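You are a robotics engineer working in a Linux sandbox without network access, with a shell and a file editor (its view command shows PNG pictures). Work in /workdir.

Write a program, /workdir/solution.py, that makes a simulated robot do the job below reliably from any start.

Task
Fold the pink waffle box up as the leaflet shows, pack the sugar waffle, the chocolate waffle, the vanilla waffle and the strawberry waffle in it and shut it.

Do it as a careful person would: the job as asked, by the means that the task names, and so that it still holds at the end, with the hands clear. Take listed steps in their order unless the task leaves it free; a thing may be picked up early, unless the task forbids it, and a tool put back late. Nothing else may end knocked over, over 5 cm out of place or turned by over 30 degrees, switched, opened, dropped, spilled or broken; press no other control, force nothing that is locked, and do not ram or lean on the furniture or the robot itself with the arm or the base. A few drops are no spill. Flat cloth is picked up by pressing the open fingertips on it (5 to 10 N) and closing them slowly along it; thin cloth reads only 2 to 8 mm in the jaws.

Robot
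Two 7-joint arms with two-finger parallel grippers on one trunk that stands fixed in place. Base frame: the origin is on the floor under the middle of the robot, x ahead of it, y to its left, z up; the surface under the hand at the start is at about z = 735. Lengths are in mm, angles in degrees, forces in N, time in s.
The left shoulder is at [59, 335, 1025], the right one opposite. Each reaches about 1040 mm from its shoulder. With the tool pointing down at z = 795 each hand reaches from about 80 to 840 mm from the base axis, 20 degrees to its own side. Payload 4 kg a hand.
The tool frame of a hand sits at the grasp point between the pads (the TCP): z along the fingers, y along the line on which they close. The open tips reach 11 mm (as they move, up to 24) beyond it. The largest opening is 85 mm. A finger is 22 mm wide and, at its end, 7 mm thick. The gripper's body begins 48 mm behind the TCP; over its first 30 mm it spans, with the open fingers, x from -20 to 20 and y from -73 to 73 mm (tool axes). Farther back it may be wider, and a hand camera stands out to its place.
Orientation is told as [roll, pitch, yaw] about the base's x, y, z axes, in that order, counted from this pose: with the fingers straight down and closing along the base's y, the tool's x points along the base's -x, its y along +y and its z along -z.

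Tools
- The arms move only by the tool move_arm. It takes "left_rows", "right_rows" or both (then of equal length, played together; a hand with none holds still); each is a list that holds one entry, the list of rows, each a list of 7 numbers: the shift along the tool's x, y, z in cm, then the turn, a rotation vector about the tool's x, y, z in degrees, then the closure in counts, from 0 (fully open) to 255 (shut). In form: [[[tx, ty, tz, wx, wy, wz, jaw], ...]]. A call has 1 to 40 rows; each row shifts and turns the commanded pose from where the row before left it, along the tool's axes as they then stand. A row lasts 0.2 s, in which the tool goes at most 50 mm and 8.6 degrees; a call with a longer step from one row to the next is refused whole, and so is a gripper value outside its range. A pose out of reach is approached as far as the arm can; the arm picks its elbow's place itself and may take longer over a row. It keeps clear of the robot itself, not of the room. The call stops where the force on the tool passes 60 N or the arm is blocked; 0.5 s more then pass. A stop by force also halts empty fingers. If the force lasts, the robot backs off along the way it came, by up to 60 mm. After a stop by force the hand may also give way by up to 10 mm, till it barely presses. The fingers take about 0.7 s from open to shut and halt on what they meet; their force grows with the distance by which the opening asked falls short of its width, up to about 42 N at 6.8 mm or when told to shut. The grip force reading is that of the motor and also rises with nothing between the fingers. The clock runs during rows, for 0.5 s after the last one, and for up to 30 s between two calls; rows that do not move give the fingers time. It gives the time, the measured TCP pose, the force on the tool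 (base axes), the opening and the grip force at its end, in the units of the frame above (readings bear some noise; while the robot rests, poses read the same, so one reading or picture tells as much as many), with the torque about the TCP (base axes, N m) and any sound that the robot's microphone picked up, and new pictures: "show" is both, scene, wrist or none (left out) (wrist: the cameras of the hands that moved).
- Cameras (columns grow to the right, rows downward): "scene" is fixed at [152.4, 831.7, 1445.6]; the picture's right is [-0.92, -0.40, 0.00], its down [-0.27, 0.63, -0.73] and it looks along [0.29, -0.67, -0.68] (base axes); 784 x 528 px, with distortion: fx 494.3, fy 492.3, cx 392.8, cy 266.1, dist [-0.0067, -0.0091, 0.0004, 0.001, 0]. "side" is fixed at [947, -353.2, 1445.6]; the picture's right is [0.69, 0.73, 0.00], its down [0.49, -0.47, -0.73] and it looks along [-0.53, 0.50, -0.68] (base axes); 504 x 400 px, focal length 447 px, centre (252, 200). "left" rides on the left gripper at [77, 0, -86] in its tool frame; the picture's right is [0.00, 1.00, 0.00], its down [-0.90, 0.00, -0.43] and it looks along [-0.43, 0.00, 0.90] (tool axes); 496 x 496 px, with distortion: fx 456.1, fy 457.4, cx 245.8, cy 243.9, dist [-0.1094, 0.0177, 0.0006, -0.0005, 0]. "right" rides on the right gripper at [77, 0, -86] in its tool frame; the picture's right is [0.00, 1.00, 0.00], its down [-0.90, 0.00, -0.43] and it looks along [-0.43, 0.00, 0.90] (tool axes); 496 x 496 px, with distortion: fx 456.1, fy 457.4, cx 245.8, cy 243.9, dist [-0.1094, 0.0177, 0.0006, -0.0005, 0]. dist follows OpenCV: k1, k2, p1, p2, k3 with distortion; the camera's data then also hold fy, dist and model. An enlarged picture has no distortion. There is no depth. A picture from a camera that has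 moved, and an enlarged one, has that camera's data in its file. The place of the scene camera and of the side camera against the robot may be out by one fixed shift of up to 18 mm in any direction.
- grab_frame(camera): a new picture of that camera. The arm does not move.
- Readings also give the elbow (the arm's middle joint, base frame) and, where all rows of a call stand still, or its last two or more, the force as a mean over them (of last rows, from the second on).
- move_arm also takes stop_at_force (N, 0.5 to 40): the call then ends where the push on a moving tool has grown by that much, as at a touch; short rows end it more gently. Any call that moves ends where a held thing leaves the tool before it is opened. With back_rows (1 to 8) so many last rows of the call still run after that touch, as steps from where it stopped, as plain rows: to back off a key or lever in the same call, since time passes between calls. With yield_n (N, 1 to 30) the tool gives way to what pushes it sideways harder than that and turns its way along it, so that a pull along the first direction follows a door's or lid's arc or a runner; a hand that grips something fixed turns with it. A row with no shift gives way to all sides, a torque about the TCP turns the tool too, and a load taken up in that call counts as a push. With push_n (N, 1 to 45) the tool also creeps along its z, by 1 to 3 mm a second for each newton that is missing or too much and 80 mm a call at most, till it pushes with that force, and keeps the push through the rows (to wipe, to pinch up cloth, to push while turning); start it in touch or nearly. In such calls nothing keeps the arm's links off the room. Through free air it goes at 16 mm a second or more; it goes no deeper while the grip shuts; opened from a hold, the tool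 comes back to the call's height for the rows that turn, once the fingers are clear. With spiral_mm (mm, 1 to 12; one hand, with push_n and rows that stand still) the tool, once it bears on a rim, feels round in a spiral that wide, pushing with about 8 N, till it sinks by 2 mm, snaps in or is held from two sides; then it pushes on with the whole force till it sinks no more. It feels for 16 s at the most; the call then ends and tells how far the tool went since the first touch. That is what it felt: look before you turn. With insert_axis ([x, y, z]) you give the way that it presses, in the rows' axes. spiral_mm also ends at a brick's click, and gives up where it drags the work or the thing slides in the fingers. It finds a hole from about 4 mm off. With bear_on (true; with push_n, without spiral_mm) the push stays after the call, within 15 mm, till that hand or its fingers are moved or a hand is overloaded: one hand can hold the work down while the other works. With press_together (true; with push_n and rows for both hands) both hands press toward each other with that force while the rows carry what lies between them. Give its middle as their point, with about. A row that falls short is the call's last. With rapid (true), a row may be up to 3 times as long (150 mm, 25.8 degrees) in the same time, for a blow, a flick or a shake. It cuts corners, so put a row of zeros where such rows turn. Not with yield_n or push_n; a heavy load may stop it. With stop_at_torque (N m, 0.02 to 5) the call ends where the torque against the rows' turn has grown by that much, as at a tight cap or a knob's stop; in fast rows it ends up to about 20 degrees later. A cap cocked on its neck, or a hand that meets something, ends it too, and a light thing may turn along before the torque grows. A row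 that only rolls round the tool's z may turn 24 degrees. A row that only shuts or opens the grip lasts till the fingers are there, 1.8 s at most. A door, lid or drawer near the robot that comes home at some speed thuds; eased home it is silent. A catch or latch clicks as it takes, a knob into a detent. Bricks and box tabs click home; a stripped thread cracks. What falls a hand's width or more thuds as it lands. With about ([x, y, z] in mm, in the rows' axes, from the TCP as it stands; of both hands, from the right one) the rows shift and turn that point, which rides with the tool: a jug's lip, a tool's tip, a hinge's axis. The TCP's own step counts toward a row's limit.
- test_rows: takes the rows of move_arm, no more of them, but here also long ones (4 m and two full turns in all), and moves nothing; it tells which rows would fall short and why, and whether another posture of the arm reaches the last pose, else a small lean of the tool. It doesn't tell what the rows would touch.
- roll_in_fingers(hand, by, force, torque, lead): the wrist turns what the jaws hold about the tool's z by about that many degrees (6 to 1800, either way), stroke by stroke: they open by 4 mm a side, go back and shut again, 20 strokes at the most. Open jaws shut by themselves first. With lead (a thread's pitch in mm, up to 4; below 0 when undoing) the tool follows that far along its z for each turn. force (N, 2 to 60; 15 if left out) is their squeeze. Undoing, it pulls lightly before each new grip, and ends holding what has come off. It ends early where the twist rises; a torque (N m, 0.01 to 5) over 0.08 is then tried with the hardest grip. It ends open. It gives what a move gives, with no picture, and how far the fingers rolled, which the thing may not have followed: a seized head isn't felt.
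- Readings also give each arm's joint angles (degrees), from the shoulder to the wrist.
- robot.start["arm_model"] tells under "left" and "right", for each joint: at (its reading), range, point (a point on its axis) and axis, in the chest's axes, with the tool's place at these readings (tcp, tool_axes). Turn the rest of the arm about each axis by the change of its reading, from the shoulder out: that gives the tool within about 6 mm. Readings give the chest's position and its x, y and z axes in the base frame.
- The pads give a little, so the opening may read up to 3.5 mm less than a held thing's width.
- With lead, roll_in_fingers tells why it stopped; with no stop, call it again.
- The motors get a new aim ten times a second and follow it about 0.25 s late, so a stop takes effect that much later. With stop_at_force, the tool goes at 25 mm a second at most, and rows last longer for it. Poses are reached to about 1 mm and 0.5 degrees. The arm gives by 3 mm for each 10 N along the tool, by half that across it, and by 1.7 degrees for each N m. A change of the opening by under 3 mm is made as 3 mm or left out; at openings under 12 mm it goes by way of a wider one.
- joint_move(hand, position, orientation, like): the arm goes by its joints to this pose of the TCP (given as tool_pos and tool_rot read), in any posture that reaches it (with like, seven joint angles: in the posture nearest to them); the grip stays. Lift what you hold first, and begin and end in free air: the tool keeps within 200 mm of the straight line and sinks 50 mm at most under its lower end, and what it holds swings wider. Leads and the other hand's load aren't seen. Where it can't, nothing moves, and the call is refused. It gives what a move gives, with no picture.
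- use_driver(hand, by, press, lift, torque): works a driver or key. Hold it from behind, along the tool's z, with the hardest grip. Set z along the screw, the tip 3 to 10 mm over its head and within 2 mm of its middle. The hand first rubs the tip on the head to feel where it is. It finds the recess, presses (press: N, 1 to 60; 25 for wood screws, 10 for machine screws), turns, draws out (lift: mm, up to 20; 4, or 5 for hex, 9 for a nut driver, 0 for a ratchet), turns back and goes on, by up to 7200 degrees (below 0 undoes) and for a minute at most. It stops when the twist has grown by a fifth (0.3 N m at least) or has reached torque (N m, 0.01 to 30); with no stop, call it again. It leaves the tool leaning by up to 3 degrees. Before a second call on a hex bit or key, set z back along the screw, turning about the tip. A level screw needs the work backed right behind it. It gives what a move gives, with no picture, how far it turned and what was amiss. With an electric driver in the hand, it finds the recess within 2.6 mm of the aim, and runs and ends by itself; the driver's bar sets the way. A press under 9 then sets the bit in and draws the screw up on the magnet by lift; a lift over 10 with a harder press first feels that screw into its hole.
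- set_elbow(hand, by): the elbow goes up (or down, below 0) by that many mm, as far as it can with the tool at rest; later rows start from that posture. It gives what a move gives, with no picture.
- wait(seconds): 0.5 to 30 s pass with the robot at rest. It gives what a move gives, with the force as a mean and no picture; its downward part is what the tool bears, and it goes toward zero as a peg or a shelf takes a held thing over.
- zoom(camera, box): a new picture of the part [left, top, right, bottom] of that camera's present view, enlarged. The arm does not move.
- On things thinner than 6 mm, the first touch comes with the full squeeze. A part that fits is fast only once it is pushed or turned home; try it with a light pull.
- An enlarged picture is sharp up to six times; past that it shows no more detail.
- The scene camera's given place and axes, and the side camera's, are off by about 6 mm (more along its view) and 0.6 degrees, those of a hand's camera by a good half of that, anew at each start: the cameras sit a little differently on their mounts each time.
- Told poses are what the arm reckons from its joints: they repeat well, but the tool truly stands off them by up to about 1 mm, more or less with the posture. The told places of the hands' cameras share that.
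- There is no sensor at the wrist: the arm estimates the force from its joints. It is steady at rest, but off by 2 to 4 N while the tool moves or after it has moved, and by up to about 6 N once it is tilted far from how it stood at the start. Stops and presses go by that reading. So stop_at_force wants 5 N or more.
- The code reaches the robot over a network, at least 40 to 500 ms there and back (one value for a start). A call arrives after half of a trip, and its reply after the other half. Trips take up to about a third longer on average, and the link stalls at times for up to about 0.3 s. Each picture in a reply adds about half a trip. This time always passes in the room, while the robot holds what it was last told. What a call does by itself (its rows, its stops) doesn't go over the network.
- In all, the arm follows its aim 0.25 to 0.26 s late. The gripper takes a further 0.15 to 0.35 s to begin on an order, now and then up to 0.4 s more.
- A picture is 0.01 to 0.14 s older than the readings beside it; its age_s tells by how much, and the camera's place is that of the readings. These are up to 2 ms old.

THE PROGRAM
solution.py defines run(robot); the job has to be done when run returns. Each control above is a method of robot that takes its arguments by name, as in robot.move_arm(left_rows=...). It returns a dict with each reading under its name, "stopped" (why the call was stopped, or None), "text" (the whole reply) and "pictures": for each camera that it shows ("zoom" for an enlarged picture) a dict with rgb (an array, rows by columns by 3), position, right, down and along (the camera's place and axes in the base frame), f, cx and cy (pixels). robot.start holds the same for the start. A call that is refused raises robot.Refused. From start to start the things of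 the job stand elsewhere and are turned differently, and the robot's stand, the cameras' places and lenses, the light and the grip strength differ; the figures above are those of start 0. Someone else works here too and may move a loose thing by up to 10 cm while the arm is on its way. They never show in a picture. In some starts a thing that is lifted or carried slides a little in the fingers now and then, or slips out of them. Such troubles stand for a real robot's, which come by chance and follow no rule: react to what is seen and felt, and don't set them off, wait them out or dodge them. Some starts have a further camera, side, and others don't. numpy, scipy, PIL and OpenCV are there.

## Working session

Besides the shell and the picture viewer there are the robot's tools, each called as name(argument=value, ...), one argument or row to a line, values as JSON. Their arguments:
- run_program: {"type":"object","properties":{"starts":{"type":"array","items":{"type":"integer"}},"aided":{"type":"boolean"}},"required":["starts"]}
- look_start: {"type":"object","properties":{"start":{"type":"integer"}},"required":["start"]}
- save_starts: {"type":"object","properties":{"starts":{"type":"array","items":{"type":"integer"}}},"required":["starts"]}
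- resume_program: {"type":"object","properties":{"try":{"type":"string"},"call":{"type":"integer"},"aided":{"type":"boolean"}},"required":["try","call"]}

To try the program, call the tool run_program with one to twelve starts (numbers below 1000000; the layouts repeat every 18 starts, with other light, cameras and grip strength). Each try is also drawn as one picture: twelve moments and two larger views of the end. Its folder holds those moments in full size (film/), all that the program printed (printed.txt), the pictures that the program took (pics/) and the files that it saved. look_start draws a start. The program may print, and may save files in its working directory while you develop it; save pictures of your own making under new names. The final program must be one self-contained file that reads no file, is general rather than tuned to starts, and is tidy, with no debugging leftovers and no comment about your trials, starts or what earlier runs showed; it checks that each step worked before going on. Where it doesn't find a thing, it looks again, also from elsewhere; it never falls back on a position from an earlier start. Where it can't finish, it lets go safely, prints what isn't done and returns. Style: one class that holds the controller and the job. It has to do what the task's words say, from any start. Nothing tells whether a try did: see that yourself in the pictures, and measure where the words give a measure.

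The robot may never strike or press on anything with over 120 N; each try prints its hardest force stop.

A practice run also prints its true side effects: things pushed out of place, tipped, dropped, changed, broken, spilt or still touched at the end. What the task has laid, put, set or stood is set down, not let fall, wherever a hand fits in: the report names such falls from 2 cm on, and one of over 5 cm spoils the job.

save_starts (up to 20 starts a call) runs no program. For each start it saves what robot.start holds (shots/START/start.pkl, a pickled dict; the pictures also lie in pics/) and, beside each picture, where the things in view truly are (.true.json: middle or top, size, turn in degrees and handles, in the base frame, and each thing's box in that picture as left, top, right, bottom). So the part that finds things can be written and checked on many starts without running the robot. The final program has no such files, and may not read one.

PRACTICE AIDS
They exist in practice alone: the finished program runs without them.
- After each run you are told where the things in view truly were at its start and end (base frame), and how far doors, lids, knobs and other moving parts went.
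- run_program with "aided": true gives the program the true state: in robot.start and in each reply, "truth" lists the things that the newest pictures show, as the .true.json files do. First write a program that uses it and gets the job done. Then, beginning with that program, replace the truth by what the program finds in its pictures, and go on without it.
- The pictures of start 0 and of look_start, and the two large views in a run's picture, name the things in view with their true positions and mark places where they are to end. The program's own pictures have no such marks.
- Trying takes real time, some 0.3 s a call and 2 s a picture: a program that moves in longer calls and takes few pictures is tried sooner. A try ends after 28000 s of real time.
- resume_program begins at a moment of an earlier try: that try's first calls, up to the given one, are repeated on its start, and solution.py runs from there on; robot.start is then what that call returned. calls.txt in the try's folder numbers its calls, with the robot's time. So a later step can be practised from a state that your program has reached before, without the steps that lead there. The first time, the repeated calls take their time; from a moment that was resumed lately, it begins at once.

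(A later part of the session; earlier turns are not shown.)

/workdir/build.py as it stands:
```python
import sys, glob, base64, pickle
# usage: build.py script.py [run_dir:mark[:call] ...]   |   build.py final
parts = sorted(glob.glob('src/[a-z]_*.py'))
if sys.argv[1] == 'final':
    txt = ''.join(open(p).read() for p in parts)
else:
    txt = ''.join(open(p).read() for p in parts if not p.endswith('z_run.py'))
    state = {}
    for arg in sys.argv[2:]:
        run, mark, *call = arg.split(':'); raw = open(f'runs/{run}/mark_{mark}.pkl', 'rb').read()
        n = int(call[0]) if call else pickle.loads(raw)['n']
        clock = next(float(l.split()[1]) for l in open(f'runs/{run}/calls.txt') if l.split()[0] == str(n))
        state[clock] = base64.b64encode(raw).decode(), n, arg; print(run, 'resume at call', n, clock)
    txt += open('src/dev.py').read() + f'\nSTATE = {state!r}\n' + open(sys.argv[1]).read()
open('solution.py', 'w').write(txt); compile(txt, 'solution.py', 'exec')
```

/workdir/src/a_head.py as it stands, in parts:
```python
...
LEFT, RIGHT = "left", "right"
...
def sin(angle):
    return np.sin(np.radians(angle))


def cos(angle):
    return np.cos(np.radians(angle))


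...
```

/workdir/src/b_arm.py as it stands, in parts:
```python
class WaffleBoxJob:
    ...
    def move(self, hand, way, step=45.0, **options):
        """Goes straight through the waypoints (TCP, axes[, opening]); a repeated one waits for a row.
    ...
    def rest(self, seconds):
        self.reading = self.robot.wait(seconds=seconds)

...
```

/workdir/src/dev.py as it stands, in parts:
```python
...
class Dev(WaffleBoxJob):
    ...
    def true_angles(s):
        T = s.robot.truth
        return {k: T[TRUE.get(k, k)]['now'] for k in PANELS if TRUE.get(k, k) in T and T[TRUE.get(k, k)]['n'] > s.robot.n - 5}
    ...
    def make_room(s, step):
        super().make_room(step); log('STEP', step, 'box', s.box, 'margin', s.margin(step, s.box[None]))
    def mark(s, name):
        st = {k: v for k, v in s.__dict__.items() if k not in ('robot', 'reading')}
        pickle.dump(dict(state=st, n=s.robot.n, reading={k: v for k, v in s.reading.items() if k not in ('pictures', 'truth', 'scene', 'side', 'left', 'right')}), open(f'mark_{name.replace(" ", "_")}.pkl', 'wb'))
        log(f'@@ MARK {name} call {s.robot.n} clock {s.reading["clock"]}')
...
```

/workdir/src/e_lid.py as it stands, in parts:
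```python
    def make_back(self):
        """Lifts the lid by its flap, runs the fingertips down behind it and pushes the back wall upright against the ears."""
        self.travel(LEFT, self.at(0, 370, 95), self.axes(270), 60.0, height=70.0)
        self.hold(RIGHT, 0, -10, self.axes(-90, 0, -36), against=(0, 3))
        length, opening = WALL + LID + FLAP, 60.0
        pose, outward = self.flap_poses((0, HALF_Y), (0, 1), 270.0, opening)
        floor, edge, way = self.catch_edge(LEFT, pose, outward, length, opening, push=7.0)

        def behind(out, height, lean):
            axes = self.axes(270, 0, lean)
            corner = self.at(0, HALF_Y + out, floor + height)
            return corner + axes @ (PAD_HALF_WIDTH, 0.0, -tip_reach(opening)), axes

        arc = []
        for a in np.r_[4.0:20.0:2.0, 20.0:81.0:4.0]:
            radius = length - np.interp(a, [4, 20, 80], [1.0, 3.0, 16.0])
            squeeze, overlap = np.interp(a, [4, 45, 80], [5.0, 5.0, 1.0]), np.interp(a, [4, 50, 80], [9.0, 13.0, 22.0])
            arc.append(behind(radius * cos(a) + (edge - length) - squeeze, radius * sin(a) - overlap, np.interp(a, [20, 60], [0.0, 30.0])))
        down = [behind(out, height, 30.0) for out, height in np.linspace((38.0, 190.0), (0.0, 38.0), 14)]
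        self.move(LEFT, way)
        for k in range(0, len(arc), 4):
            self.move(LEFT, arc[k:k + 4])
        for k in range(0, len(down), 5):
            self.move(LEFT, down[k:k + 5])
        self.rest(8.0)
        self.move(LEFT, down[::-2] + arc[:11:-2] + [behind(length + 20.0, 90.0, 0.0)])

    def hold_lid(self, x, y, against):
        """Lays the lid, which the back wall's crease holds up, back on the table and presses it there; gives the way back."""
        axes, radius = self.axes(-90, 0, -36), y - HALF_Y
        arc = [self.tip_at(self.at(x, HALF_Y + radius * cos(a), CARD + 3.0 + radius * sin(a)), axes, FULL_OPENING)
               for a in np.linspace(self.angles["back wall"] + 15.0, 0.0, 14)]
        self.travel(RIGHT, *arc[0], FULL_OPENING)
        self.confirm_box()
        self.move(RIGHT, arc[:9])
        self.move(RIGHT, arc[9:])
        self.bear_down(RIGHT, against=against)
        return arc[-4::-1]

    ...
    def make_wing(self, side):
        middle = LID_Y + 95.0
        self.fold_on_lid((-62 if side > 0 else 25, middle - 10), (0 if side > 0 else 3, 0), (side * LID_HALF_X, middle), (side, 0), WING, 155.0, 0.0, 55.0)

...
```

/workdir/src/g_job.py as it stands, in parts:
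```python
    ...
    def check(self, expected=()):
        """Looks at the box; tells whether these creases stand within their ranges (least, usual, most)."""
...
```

```bash
cd /workdir; python3 - <<'E'
t=open('/workdir/src/e_lid.py').read()
a=t.index('        arc = []\n'); b=t.index('    def hold_lid')
t=t[:a]+'''        arc = []
        for a in np.r_[4.0:20.0:2.0, 20.0:57.0:4.0]:
            radius, overlap = length - np.interp(a, [4, 20, 56], [1.0, 3.0, 14.0]), np.interp(a, [4, 56], [9.0, 14.0])
            arc.append(behind(radius * cos(a) + (edge - length) - 5.0, radius * sin(a) - overlap, np.interp(a, [16, 56], [0.0, 48.0])))
        down = [behind(*stop) for stop in np.r_[np.linspace((122.0, 178.0, 48.0), (74.0, 72.0, 48.0), 8), np.linspace((70.0, 60.0, 47.0), (56.0, 20.0, 43.0), 5)]]
        up = [behind(r * cos(a), r * sin(a), 43.0) for a, r in zip(np.linspace(25, 91, 12), np.interp(np.linspace(25, 91, 12), [25, 45, 70], [54, 50, 40]))]
        self.move(LEFT, way + arc)
        for k in range(0, len(down), 3):
            self.move(LEFT, down[k:k + 3])
        for k in range(0, len(up), 2):
            self.move(LEFT, up[k:k + 2])
        self.rest(8.0)
        self.move(LEFT, up[:6:-1] + [behind(130.0, 150.0, 50.0)], step=20.0)
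        self.move(LEFT, [behind(175.0, 160.0, 50.0), behind(230.0, 130.0, 50.0), behind(length + 30.0, 110.0, 0.0)], step=20.0)

'''+t[b:]
open('/workdir/src/e_lid.py','w').write(t)
E
cat > exp_b.py <<'E'
def script(j):
    j.peeks = ('back wall', 'far wing')
    j.now = 'back wall'; j.make_room(j.now); j.mark('room'); j.make_back()
    if j.check({"back wall": (25.0, 38.0, 70.0)}) and j.true_angles()['back wall'] > 25:
        j.done.append('back wall'); j.mark('back wall'); j.now = 'far wing'; j.make_wing(1); j.check({"far wing": (80.0, 90.0, 110.0)})
E
python3 build.py exp_b.py 046_start1016:front_wall
```

```text
046_start1016 resume at call 174 284.6
```

resume_program(
  try="046_start1016",
  call=174,
  aided=true,
)

```text
start 1016: the program ran to its end; ended at 375 s after 104 calls; force stops 0; side effects: none; picture: runs/053_start1016/film.png
truly, at the start (base frame, mm): pink waffle box middle [407.0, 234.0, 736.0], turned -18.0 degrees; sugar waffle middle [494.0, -220.0, 749.0], turned -43.0 degrees; pink waffle box inside top [408.0, 236.0, 737.0], turned -18.0 degrees; chocolate waffle middle [548.0, -166.0, 749.0], turned -48.0 degrees; vanilla waffle middle [413.0, -140.0, 749.0], turned -46.0 degrees; strawberry waffle middle [467.0, -85.0, 749.0], turned -42.0 degrees; pink waffle box right side middle [531.0, 193.0, 736.0], turned to 0.0 degrees (shut 90.0, open 0.0); pink waffle box right front ear middle [496.0, 87.0, 736.0], turned to -0.0 degrees (shut 90.0, open 0.0); waffle tray middle [481.0, -153.0, 741.0], turned -135.0 degrees; pink waffle box front wall middle [373.0, 130.0, 736.0], turned to -0.0 degrees (shut 90.0, open 0.0); pink waffle box right back ear middle [565.0, 297.0, 736.0], turned to 0.0 degrees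 (shut 90.0, open 0.0); pink waffle box wall top middle [364.0, 104.0, 736.0], turned to -0.0 degrees (shut 90.0, open 0.0); pink waffle box inner wall middle [356.0, 79.0, 736.0], turned to -0.0 degrees (shut 90.0, open 0.0); waffle box leaflet middle [787.0, 79.0, 868.0], turned -96.0 degrees; pink waffle box back wall middle [442.0, 339.0, 736.0], turned to -0.0 degrees (shut 90.0, open 0.0); pink waffle box right lid wing middle [591.0, 404.0, 736.0], turned to 0.0 degrees (shut 90.0, open 0.0)
truly, at the end (base frame, mm): pink waffle box middle [478.0, 104.0, 736.0], turned -3.0 degrees; sugar waffle middle [494.0, -220.0, 749.0], turned -43.0 degrees; pink waffle box inside top [478.0, 106.0, 737.0], turned -3.0 degrees; chocolate waffle middle [548.0, -166.0, 749.0], turned -48.0 degrees; vanilla waffle middle [413.0, -140.0, 749.0], turned -46.0 degrees; strawberry waffle middle [467.0, -85.0, 749.0], turned -42.0 degrees; pink waffle box lid flap middle [487.0, 277.0, 945.0], turned to 1.2 degrees (shut 90.0, open 0.0); pink waffle box lid middle [486.0, 248.0, 848.0], turned to 28.8 degrees (shut 90.0, open 0.0); pink waffle box wall top middle [473.0, 21.0, 785.0], turned to 83.9 degrees (shut 90.0, open 0.0); pink waffle box right lid wing middle [607.0, 242.0, 851.0], turned to 0.0 degrees (shut 90.0, open 0.0); pink waffle box left lid wing middle [365.0, 256.0, 851.0], turned to 0.4 degrees (shut 90.0, open 0.0); pink waffle box front wall middle [473.0, 19.0, 761.0], turned to 89.4 degrees (shut 90.0, open 0.0); pink waffle box inner wall middle [473.0, 25.0, 762.0], turned to 95.2 degrees (shut 90.0, open 0.0); pink waffle box back wall middle [484.0, 207.0, 753.0], turned to 44.3 degrees (shut 90.0, open 0.0); pink waffle box left side middle [371.0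, 110.0, 761.0], turned to 89.0 degrees (shut 90.0, open 0.0); pink waffle box right side middle [584.0, 98.0, 761.0], turned to 89.5 degrees (shut 90.0, open 0.0)
truly, parts that move: pink waffle box right side turns from 90 (shut) to 0 (open) degrees: 0 at the start, 0 to 89.5 on the way, 89.5 at the end; pink waffle box right front ear turns from 90 (shut) to 0 (open) degrees: -0 at the start, -0 to 89.6 on the way, 89.6 at the end; pink waffle box front wall turns from 90 (shut) to 0 (open) degrees: -0 at the start, -0 to 89.4 on the way, 89.4 at the end; pink waffle box right back ear turns from 90 (shut) to 0 (open) degrees: 0 at the start, 0 to 90 on the way, 86.8 at the end; pink waffle box wall top turns from 90 (shut) to 0 (open) degrees: -0 at the start, -0 to 83.9 on the way, 83.9 at the end; pink waffle box inner wall turns from 90 (shut) to 0 (open) degrees: -0 at the start, -0 to 95.2 on the way, 95.2 at the end; pink waffle box back wall turns from 90 (shut) to 0 (open) degrees: -0 at the start, -0 to 90.5 on the way, 44.3 at the end; pink waffle box right lid wing turns from 90 (shut) to 0 (open) degrees: 0 at the start, 0 to 0 on the way, 0 at the end
```

```bash
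cd /workdir && ls && cat lg.sh && ./lg.sh 053 | tail -120
```

```text
build.py
col.py
ed.py
exp.py
exp_b.py
exp_d.py
exp_g.py
fake.py
handview.py
lay.py
lg.sh
lib.py
off.py
old
p.sh
pics
rect.py
runs
shots
solution.py
solution_baseline.py
src
src_baseline
src_v2
start0
t1.py
t10.py
t11.py
t12.py
t13.py
t14.py
t15.py
t16.py
t17.py
t2.py
t20.py
t21.py
t22.py
t23.py
t3.py
t4.py
t5.py
t6.py
t7.py
t8.py
t9.py
view
#!/bin/bash
cut -c1-260 runs/$1*/log.txt | sed -e 's/ q \[.*\] gap\([0-9]*\)/ gap\1/'
#175 289s r tip [ -19.2 -327.   181.3] lag [-0.3  0.1  0.2] att [-87   2 -35] F [ 1.3 -0.3 -0.2] w85.3 g0.0 gap632 
DRAG far wall [496.5 237.4  -3. ] -> [480. 106.  -3.]
#176 291s l tip [109.3  -0.9  72.7] lag [ 1.   0.9 -0.3] att [90  0  0] F [ 2.1 -0.9  0.3] w44.7 g0.1 gap409 
== #180 back wall ok=True box [496.8 237.8  -2.9] err [ 0.8 -0.   0.4] len 4415 wood [0 0 0 0] rim=61/83.9 cpu0.6
#181 293s l tip [109.2  -1.3  16.9] lag [ 0.7  0.7 -0.5] att [89  0  0] F [ 1.  -1.4  0.2] w44.7 g0.0 gap409 
#182 296s l tip [104.8  -0.7  14.3] lag [ 1.   0.1 -0.4] att [90  0  0] F [ 1.1 -0.5  1.1] w2.3 g38.6 gap409 
#183 299s l tip [104.   -1.6  16.8] lag [ 1.9  0.9 -0.4] att [90  0  0] F [ 1.4 -0.5  0.4] w44.7 g0.1 gap280 
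#184 303s l tip [  0.1 225.  239.9] lag [-0.1  0.6  0.6] att [90  0 25] F [ 3.2 -2.4  2.4] w84.8 g0.1 gap533 
#185 304s r tip [  -0.1 -113.5  226.3] lag [-0.1 -0.5  0.2] att [-90   1 -35] F [ 2.2 -0.1 -0.7] w85.3 g0.2 gap449 
== #189 back wall ok=True box [478.3 105.7  -3.4] err [ 0.3 -0.7  0.1] len 4405 wood [0 0 0 0] rim=61/83.9 cpu0.6
STEP back wall box [478.3 105.7  -3.4] margin [19.2]
@@ MARK room call 189 clock 304.4
#190 312s l tip [  0.4 370.1  76.1] lag [-0.5 -0.1  0.6] att [-90   0   0] F [ 1.5 -0.7  1.3] w60.1 g0.2 gap498 
     PEEK [-0.3  0.7 -0.1] {'back wall': 0.0, 'lid': -0.0, 'flap': -0.0, 'far wing': 0.0, 'near wing': 0.4} rimz 50.0 lid [  0.1 215.7   1. ]
#193 314s r tip [ -1.3 -10.   84.7] lag [1.2 0.  0.6] att [-90   0 -36] F [ 1.2  1.6 -0.1] w85.3 g0.0 gap446 
     PEEK [-0.3  0.7 -0.1] {'back wall': 0.0, 'lid': -0.0, 'flap': -0.0, 'far wing': 0.0, 'near wing': 0.4} rimz 50.0 lid [  0.1 215.7   1. ]
== #199 back wall ok=True box [478.5 104.1  -3.4] err [ 0.5 -2.3  0. ] len 3130 wood [0 0 1 0] rim=61/83.9 cpu0.6
#200 316s r tip [-1.1 -8.  11.3] lag [ 0.7 -0.4  0.2] att [-90   0 -36] F [ 3.2 -0.7  0.9] w85.3 g0.1 gap455 
     PEEK [-0.6  2.3 -0.1] {'back wall': 0.0, 'lid': -0.0, 'flap': -0.0, 'far wing': 0.0, 'near wing': 0.4} rimz 50.0 lid [ -0.2 217.2   1. ]
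#203 317s r tip [-0.9 -8.   8.6] lag [ 0.6 -0.4  2.9] att [-90   0 -36] F [ -3.9 -10.2  33.4] w85.7 g1.1 gap456 
     PEEK [-0.6  2.3 -0.1] {'back wall': 0.0, 'lid': -0.0, 'flap': -0.0, 'far wing': 0.0, 'near wing': 0.4} rimz 50.0 lid [ -0.3 218.2   1. ]
#206 319s r tip [-1.5 -7.9  8.8] lag [-3.8 -9.1  2.8] att [-90   0 -37] F [ 2.9  6.4 31.1] w85.7 g1.3 gap457 
     PEEK [-0.6  2.3 -0.1] {'back wall': 0.0, 'lid': -0.0, 'flap': -0.0, 'far wing': 0.0, 'near wing': 0.4} rimz 50.0 lid [ -0.3 218.2   1. ]
== #213 back wall ok=True box [478.4 104.2  -3.4] err [ 0.4 -2.2  0.1] len 2505 wood [0 0 1 0] rim=61/83.9 cpu0.6
#214 322s l tip [ -0.  356.4   4.7] lag [-0.   0.   0.3] att [-86  -1   0] F [ 1.4 -0.9  1.3] w60.1 g0.1 gap433 
     PEEK [-0.6  2.2 -0.1] {'back wall': 0.0, 'lid': -0.0, 'flap': -0.0, 'far wing': 0.0, 'near wing': 0.4} rimz 50.0 lid [ -0.2 218.1   1. ]
#217 324s l tip [ -0.6 356.    1. ] lag [ 0.6  0.4 -6. ] att [-86  -1   0] F [ 1.3 -2.2  0.8] w60.1 g0.3 gap432 touch
     PEEK [-0.6  2.2 -0.1] {'back wall': 0.0, 'lid': -0.0, 'flap': 0.0, 'far wing': 0.0, 'near wing': 0.4} rimz 50.0 lid [ -0.2 217.2   1. ]
#220 326s l tip [  0.4 351.    1.4] lag [-0.3 -6.7 -0.8] att [-86  -1  -1] F [ 2.5 10.5  1. ] w60.1 g0.0 gap427 
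     PEEK [-1.1 -0.1  0.2] {'back wall': 0.1, 'lid': -0.1, 'flap': -0.0, 'far wing': 0.0, 'near wing': 0.4} rimz 50.0 lid [ -1.  215.1   1. ]
#223 327s l tip [  0.3 351.    1.3] lag [-0.3 -3.7 -0.7] att [-86  -1   0] F [2.6 7.1 1.2] w60.1 g0.1 gap427 
     PEEK [-1.1 -0.1  0.2] {'back wall': 0.1, 'lid': -0.1, 'flap': -0.0, 'far wing': 0.0, 'near wing': 0.4} rimz 50.0 lid [ -1.  215.1   1. ]
#226 334s l tip [  0.7 223.2 174.1] lag [-0.7 -0.2 -0.1] att [-90   0  48] F [ 1.5 -2.1 -0.8] w60.1 g0.3 gap418 
     PEEK [-1.1 -0.4  0.2] {'back wall': 25.5, 'lid': 36.2, 'flap': 2.9, 'far wing': 0.0, 'near wing': 0.4} rimz 50.0 lid [ -1.3 168.   94. ]
#229 335s l tip [  1.  203.  143.5] lag [-1.  -1.9 -3.2] att [-90   0  48] F [1.3 0.4 8.1] w60.5 g1.8 gap389 
     PEEK [-1.1 -0.4  0.2] {'back wall': 12.9, 'lid': 53.5, 'flap': 1.4, 'far wing': 0.0, 'near wing': 0.4} rimz 50.0 lid [ -1.1 165.   87. ]
#232 336s l tip [  0.2 180.4  94.1] lag [-0.2  0.2  0.6] att [-90   0  48] F [ 1.1 -2.8  1.8] w60.1 g0.0 gap354 
     PEEK [-1.1 -0.4  0.2] {'back wall': 14.8, 'lid': 51.4, 'flap': 1.2, 'far wing': 0.0, 'near wing': 0.4} rimz 50.0 lid [ -1.1 165.   88. ]
#235 338s l tip [  0.2 163.3  52.5] lag [-0.2 -0.3  0.1] att [-90   0  47] F [ 2.8 -0.   1.3] w60.1 g0.1 gap328 
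     PEEK [-1.1 -0.4  0.2] {'back wall': 14.9, 'lid': 50.1, 'flap': 1.2, 'far wing': 0.0, 'near wing': 0.4} rimz 50.0 lid [ -1.2 167.   87. ]
#238 339s l tip [  0.3 152.7  23.3] lag [-0.3  0.2 -0.3] att [-90   0  44] F [ 0.2 -2.2  0.3] w60.1 g0.1 gap313 
     PEEK [-1.1 -0.4  0.2] {'back wall': 14.7, 'lid': 51.7, 'flap': 1.2, 'far wing': 0.0, 'near wing': 0.4} rimz 50.0 lid [ -1.1 165.   88. ]
#241 340s l tip [  0.9 149.7  12.6] lag [-0.9 -0.2  0.5] att [-90   0  43] F [ 1.3 -2.5  1.6] w60.1 g0.0 gap307 
     PEEK [-1.1 -0.4  0.2] {'back wall': 15.2, 'lid': 51.6, 'flap': 1.2, 'far wing': 0.0, 'near wing': 0.4} rimz 50.0 lid [ -1. 164.  89.]
#244 341s l tip [  0.7 142.2  20.5] lag [-0.7 -3.3 -0.3] att [-90   0  43] F [2.  2.9 0.2] w60.1 g0.3 gap299 
     PEEK [-1.1 -0.4  0.2] {'back wall': 22.7, 'lid': 47.1, 'flap': 1.2, 'far wing': 0.0, 'near wing': 0.4} rimz 50.0 lid [ -0.7 158.   96. ]
#247 343s l tip [  1.1 135.8  29.4] lag [-1.  -5.2 -2. ] att [-90   0  43] F [1.7 6.  3.6] w60.5 g1.1 gap293 
     PEEK [-1.1 -0.4  0.2] {'back wall': 34.6, 'lid': 46.5, 'flap': 1.2, 'far wing': 0.0, 'near wing': 0.4} rimz 50.0 lid [ -1.5 137.9 109. ]
#250 344s l tip [  1.7 124.2  33.1] lag [-1.7 -4.2 -2.3] att [-90   0  43] F [1.  3.2 0.6] w60.1 g0.2 gap282 
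     PEEK [-1.3 -0.4  0.1] {'back wall': 53.0, 'lid': 30.6, 'flap': 1.2, 'far wing': 0.0, 'near wing': 0.4} rimz 50.0 lid [ -0.6 123.  121. ]
#253 345s l tip [  1.9 115.6  36.9] lag [-1.9 -5.8 -5.7] att [-90   0  43] F [-1.3  6.6 12.6] w60.9 g4.2 gap276 
     PEEK [-1.3 -0.4  0.1] {'back wall': 63.4, 'lid': 29.9, 'flap': 1.2, 'far wing': 0.0, 'near wing': 0.4} rimz 50.0 lid [ -1.4 101.9 126. ]
#256 346s l tip [  2.  105.   40.6] lag [-2.  -3.7 -8. ] att [-90   0  43] F [ 0.8  4.1 17.3] w61.1 g5.3 gap265 
     PEEK [-1.3 -0.4  0.1] {'back wall': 76.8, 'lid': 29.9, 'flap': 1.2, 'far wing': 0.0, 'near wing': 0.4} rimz 50.0 lid [ -0.7  72.9 126. ]
#259 347s l tip [ 0.5 94.2 33.2] lag [-0.5 -1.4 -0.1] att [-90   0  43] F [-0.4 -0.7  1.6] w60.1 g0.9 gap253 STOP stopped in row 2 (left hand): the held thing left the tool; the commanded pose is now the 
#260 348s l tip [ 0.3 94.6 33.3] lag [-0.3 -1.6 -0.3] att [-90   0  43] F [ 0.9 -0.7  0. ] w60.1 g0.1 gap253 
     PEEK [-1.3 -0.4  0.1] {'back wall': 90.1, 'lid': 31.2, 'flap': 1.2, 'far wing': 0.0, 'near wing': 0.4} rimz 50.0 lid [ -0.9  42.8 119. ]
     PEEK [-1.3 -0.4  0.1] {'back wall': 90.1, 'lid': 31.2, 'flap': 1.2, 'far wing': 0.0, 'near wing': 0.4} rimz 50.0 lid [ -0.9  42.8 119. ]
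#266 360s l tip [ -0.  223.  142.6] lag [ 0.1 -0.4 -0.6] att [-90   0  50] F [ 1.4 -3.6  0.9] w60.1 g0.0 gap409 
     PEEK [-1.3 -0.4  0.1] {'back wall': 44.5, 'lid': 28.9, 'flap': 1.2, 'far wing': 0.0, 'near wing': 0.4} rimz 50.0 lid [ -0.8 143.  113. ]
#269 364s l tip [  0.6 376.1 111.2] lag [-0.6  0.3 -0.6] att [-90   0   0] F [ 0.5 -2.4 -0.2] w60.1 g0.0 gap473 
     PEEK [-1.3 -0.4  0.1] {'back wall': 44.5, 'lid': 28.9, 'flap': 1.2, 'far wing': 0.0, 'near wing': 0.4} rimz 50.0 lid [ -0.8 143.  113. ]
#272 366s r tip [-1.2 -7.7 33.3] lag [ 0.9 -0.8 23.6] att [-90   0 -36] F [2.3 0.5 0.1] w85.3 g0.0 gap463 
#273 372s l tip [  0.8 225.6 239.7] lag [-0.8 -0.   0.7] att [90  0 25] F [ 1.3 -1.3  0.5] w84.8 g0.2 gap408 
#274 374s r tip [  -0.3 -114.   226.7] lag [ 0.3 -0.1 -0.3] att [-90   0 -35] F [1.8 2.2 0.4] w85.3 g0.0 gap450 
== #278 back wall ok=True box [478.2 103.7  -3.1] err [ 0.2 -0.5  0.2] len 2265 wood [ 3  0 27  2] rim=61/83.9 bwa=72/44.3 lid=0/28.8 cpu0.8
```

```bash
cd /workdir && wc -l src/*.py src_v2/*.py && cat build.py && cat exp_b.py && cat src/dev.py
```

```text
   258 src/a_head.py
   180 src/b_arm.py
   243 src/c_see.py
   175 src/d_fold.py
   135 src/dev.py
   101 src/e_lid.py
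   116 src/f_pack.py
   161 src/g_job.py
    18 src/z_run.py
   258 src_v2/a_head.py
   175 src_v2/b_arm.py
   243 src_v2/c_see.py
   175 src_v2/d_fold.py
   131 src_v2/dev.py
    72 src_v2/e_lid.py
   116 src_v2/f_pack.py
   161 src_v2/g_job.py
    18 src_v2/z_run.py
  2736 total
import sys, glob, base64, pickle
# usage: build.py script.py [run_dir:mark[:call] ...]   |   build.py final
parts = sorted(glob.glob('src/[a-z]_*.py'))
if sys.argv[1] == 'final':
    txt = ''.join(open(p).read() for p in parts)
else:
    txt = ''.join(open(p).read() for p in parts if not p.endswith('z_run.py'))
    state = {}
    for arg in sys.argv[2:]:
        run, mark, *call = arg.split(':'); raw = open(f'runs/{run}/mark_{mark}.pkl', 'rb').read()
        n = int(call[0]) if call else pickle.loads(raw)['n']
        clock = next(float(l.split()[1]) for l in open(f'runs/{run}/calls.txt') if l.split()[0] == str(n))
        state[clock] = base64.b64encode(raw).decode(), n, arg; print(run, 'resume at call', n, clock)
    txt += open('src/dev.py').read() + f'\nSTATE = {state!r}\n' + open(sys.argv[1]).read()
open('solution.py', 'w').write(txt); compile(txt, 'solution.py', 'exec')
def script(j):
    j.peeks = ('back wall', 'far wing')
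    j.now = 'back wall'; j.make_room(j.now); j.mark('room'); j.make_back()
    if j.check({"back wall": (25.0, 38.0, 70.0)}) and j.true_angles()['back wall'] > 25:
        j.done.append('back wall'); j.mark('back wall'); j.now = 'far wing'; j.make_wing(1); j.check({"far wing": (80.0, 90.0, 110.0)})

# ======================================================================== development only
import json, pickle, base64, time, traceback, builtins
np.set_printoptions(precision=1, suppress=True, linewidth=220)
PIV = {'right side': (106.3, 0), 'left side': (-106.3, 0), 'back wall': (0, 85.5), 'front wall': (0, -85.5)}
TRUE = {'far wall': 'right side', 'near wall': 'left side', 'far front ear': 'right front ear', 'far back ear': 'right back ear', 'near front ear': 'left front ear',
        'near back ear': 'left back ear', 'rim': 'wall top', 'far wing': 'right lid wing', 'near wing': 'left lid wing', 'flap': 'lid flap'}
def log(*a):
    with open('log.txt', 'a') as f: builtins.print(*a, file=f)
def print(*a):
    builtins.print(*a); log('PRINT', *a)
def segd(a, b, c, d):
    t = np.linspace(0, 1, 25)[:, None]; return np.linalg.norm((a + t * (b - a))[:, None] - (c + t * (d - c))[None], axis=2).min()
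class Spy:
    def __init__(s, robot):
        s.r = robot; s.start = dict(robot.start); s.Refused = robot.Refused; s.job = None; s.n = 0; s.truth = {}; s.note(robot.start)
    def note(s, r):
        for x in r.get('truth') or []: s.truth[x['name'].replace('pink waffle box ', '')] = dict(x, n=s.n)
    def __getattr__(s, name):
        f = getattr(s.r, name)
        def call(**k):
            r = f(**k); s.n += 1; j = s.job; s.note(r)
            open('texts.txt', 'a').write(f'### {s.n} {name}\n' + r['text'] + '\n')
            if name in ('move_arm', 'joint_move', 'set_elbow'):
                ch = []
                for h in (LEFT, RIGHT):
                    tcp, ax, pts, _ = j.kinematics(h, np.array(r[h + '_joint angles'])); ch.append([pts[1], pts[3], pts[5], tcp - 100 * ax[:, 2]])
                gap = min(segd(*ch[0][a:a + 2], *ch[1][b:b + 2]) for a in range(3) for b in range(3))
                for h in (LEFT, RIGHT):
                    if h + '_rows' in k or k.get('hand') == h:
                        Rb = turn(UP, j.box[2]); p = np.array(r[h + '_tool_pos'])
                        R = Rotation.from_euler('xyz', r[h + '_tool_rot'], degrees=True).as_matrix() @ TOOL_DOWN
                        tip = Rb.T @ (p + tip_reach(min(85, r[h + '_width'])) * R[:, 2] - j.at(0, 0, 0))
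                        log(f"#{s.n} {r['clock']:.0f}s {h[0]} tip", tip, 'lag', Rb.T @ (j.aim[h][0] - p), 'att', np.round(attitude_of(Rb.T @ R)).astype(int), 'F', Rb.T @ r[h + '_wrist_force'], f"w{r[h + '_width']} g{r[h + '_gripper_force']}", 'q', np.round(r[h + '_joint angles']).astype(int), f'gap{gap:.0f}', ('STOP ' + r['stopped'][:90] if 'as much as' not in r['stopped'] else 'touch') if r['stopped'] else '')
            if name not in ('grab_frame', 'zoom'):
                for l in r['text'].split('\n'):
                    if l.split(':')[0] not in r and ('allow a turn' not in l or 'out of reach' in l) and 'as much as' not in l or 'out of reach' in l: log('     >', l[:300])
            if r.get('heard'): log('     HEARD', r['heard'])
            return r
        return call
class Dev(WaffleBoxJob):
    def joints(self, hand):
        return np.array(self.reading[hand + "_joint angles"], float)

    def kinematics(self, hand, joints):
        """The TCP, the tool axes, and each joint's point and axis at these joint angles."""
        arm = self.arms[hand]
        axes = np.array(self.reading["chest axes"], float).T
        shift = np.array(self.reading["chest position"], float)
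        points, directions = [], []
        steps = Rotation.from_rotvec(np.radians(joints - arm["at"])[:, None] * np.array(arm["axis"])).as_matrix()
        for point, axis, step in zip(arm["point"], arm["axis"], steps):
            points.append(axes @ point + shift)
            directions.append(axes @ axis)
            axes = axes @ step
            shift = points[-1] - axes @ point
        return axes @ arm["tcp"] + shift, axes @ np.array(arm["tool_axes"]).T, np.array(points), np.array(directions)

    def true_box(s):
        T = s.robot.truth; b = T.get('pink waffle box')
        if not b: return None
        A = [(0, 0)]; P = [b['centre'][:2]]
        for k, v in PIV.items():
            if k in T and T[k]['n'] > b['n'] - 4: A.append(v); P.append(T[k]['pivot'][:2])
        A = np.array(A, float); P = np.array(P, float)
        f = lambda x: np.r_[(A @ turn(UP, x[2])[:2, :2].T + x[:2] - P).ravel(), x[2] - b['yaw']]
        return least_squares(f, [*b['centre'][:2], b['yaw']]).x
    def true_angles(s):
        T = s.robot.truth
        return {k: T[TRUE.get(k, k)]['now'] for k in PANELS if TRUE.get(k, k) in T and T[TRUE.get(k, k)]['n'] > s.robot.n - 5}
    def take(s, *cams):
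        views = super().take(*cams); s.shots += 1
        pickle.dump(dict(views=[dict(camera=v['camera'], lens=v['lens'], position=v['position'], axes=v['axes'], png=cv2.imencode('.png', v['rgb'])[1]) for v in views], truth=s.robot.truth, true_box=s.true_box(), true_angles=s.true_angles(), box=s.box, angles=dict(s.angles), mounts=dict(s.mounts), n=s.robot.n, step=s.now), open(f'shot_{s.robot.n:04d}.pkl', 'wb'))
        return views
    def fit_box(s, *a, **k):
        s.agree = super().fit_box(*a, **k); return s.agree
    def locate_box(s, views, creases=()):
        t0 = time.process_time(); ok = super().locate_box(views, creases); t = s.true_box(); A = s.true_angles(); sh = lambda k: ''.join(w[0] for w in k.split()) + (k[-3] if ' w' in k else '') if ' ' in k else k
        log(f'== #{s.robot.n} {s.now} ok={ok} box', s.box, 'err', None if t is None else s.box - t, f'len {s.agree:.0f} wood', np.array([100 * s.on_table_colour(v) for v in views]).astype(int), ' '.join(f'{sh(k)}={s.angles[k]:.0f}/{A.get(k, "?")}' for k in PANELS if k in creases or abs(s.angles[k] - A.get(k, s.angles[k])) > 5), f'cpu{time.process_time() - t0:.1f}')
        return ok
    def locate_neighbours(s, views):
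        old = s.tray, s.leaflet; super().locate_neighbours(views); T = s.robot.truth
        for k, a, b in (('waffle tray', old[0], s.tray), ('waffle box leaflet', old[1], s.leaflet)):
            t = T.get(k); t = t and (t['centre'][:2], t['yaw'])
            if a is not b or t != s.last.get(k): log('   ', k, b, 'true', t)
            s.last[k] = t
    def find_waffles(s, view, *a, **k):
        found = super().find_waffles(view, *a, **k); T = s.robot.truth
        log('   waffles', *[f"{fl[:4]} {p} top {h:.0f} " + (f"err {np.r_[p[:2] - T[fl + ' waffle']['centre'][:2], wrap(p[2] - T[fl + ' waffle']['yaw'], 180), h + 725 - T[fl + ' waffle']['centre'][2]]}" if fl + ' waffle' in T else '') for p, h, fl in found])
        return found
    def drag(s, wall, goal):
        log('DRAG', wall, s.box, '->', goal); super().drag(wall, goal)
    def peek(s):
        for c in ('scene', 'side'):
            if c in s.mounts: s.robot.grab_frame(camera=c)
        t = s.true_box(); A = s.true_angles()
        if t is not None: log('     PEEK', np.r_[within(s.box, np.r_[t[:2], TABLE])[:2], t[2] - s.box[2]], {k: A[k] for k in s.watch if k in A}, 'rimz', s.robot.truth['wall top']['centre'][2] - TABLE, 'lid', within(s.box, np.array(s.robot.truth['lid']['centre'])))
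    def move(s, *a, **k):
        ok = super().move(*a, **k)
        if s.inlid: s.peek()
        return ok
    peeks = (); inlid = False; watch = ('back wall', 'lid', 'flap', 'far wing', 'near wing')
    def shut_lid(s):
        s.inlid = s.now in s.peeks; super().shut_lid(); s.inlid = False
    def make_back(s):
        s.inlid = s.now in s.peeks; super().make_back(); s.inlid = False
    def fold_on_lid(s, *a, **k):
        s.inlid = s.now in s.peeks; super().fold_on_lid(*a, **k); s.inlid = False
    def make_room(s, step):
        super().make_room(step); log('STEP', step, 'box', s.box, 'margin', s.margin(step, s.box[None]))
    def mark(s, name):
        st = {k: v for k, v in s.__dict__.items() if k not in ('robot', 'reading')}
        pickle.dump(dict(state=st, n=s.robot.n, reading={k: v for k, v in s.reading.items() if k not in ('pictures', 'truth', 'scene', 'side', 'left', 'right')}), open(f'mark_{name.replace(" ", "_")}.pkl', 'wb'))
        log(f'@@ MARK {name} call {s.robot.n} clock {s.reading["clock"]}')
def run(robot):
    key = min(STATE, key=lambda c: abs(c - robot.start['clock'])) if STATE else None
    saved = pickle.loads(base64.b64decode(STATE[key][0])) if STATE else None
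    spy = Spy(robot)
    if saved: spy.start = {'pictures': {}, 'arm_model': saved['state']['arms'], **saved['reading'], **spy.start}; spy.n = STATE[key][1]
    j = Dev(spy); j.arms = spy.start['arm_model']; spy.job = j; j.done = []; j.shots = 0; j.now = 'survey'; j.last = {}
    if saved: j.__dict__.update(saved['state']); j.case = STATE[key][2]; j.aim = {h: j.pose(h) for h in (LEFT, RIGHT)} if spy.n != saved['n'] else j.aim
    try:
        script(j)
    except RuntimeError as e:
        print('TROUBLE', e)
    except Exception:
        print(traceback.format_exc())
def whole(j, until=None):
    if not j.done:
        j.survey(); j.done.append('survey'); j.locate_box(j.take()); log('MOUNTS', {k: np.round(v, 2).tolist() for k, v in j.mounts.items()}); j.mark('survey')
    for step in j.plan():
        if step[0] not in j.done:
            j.now = step[0]; j.fold(*step); j.done.append(step[0]); j.mark(step[0])
            if step[0] == until: return
    print('ALL DONE, clicks', j.clicks)
```

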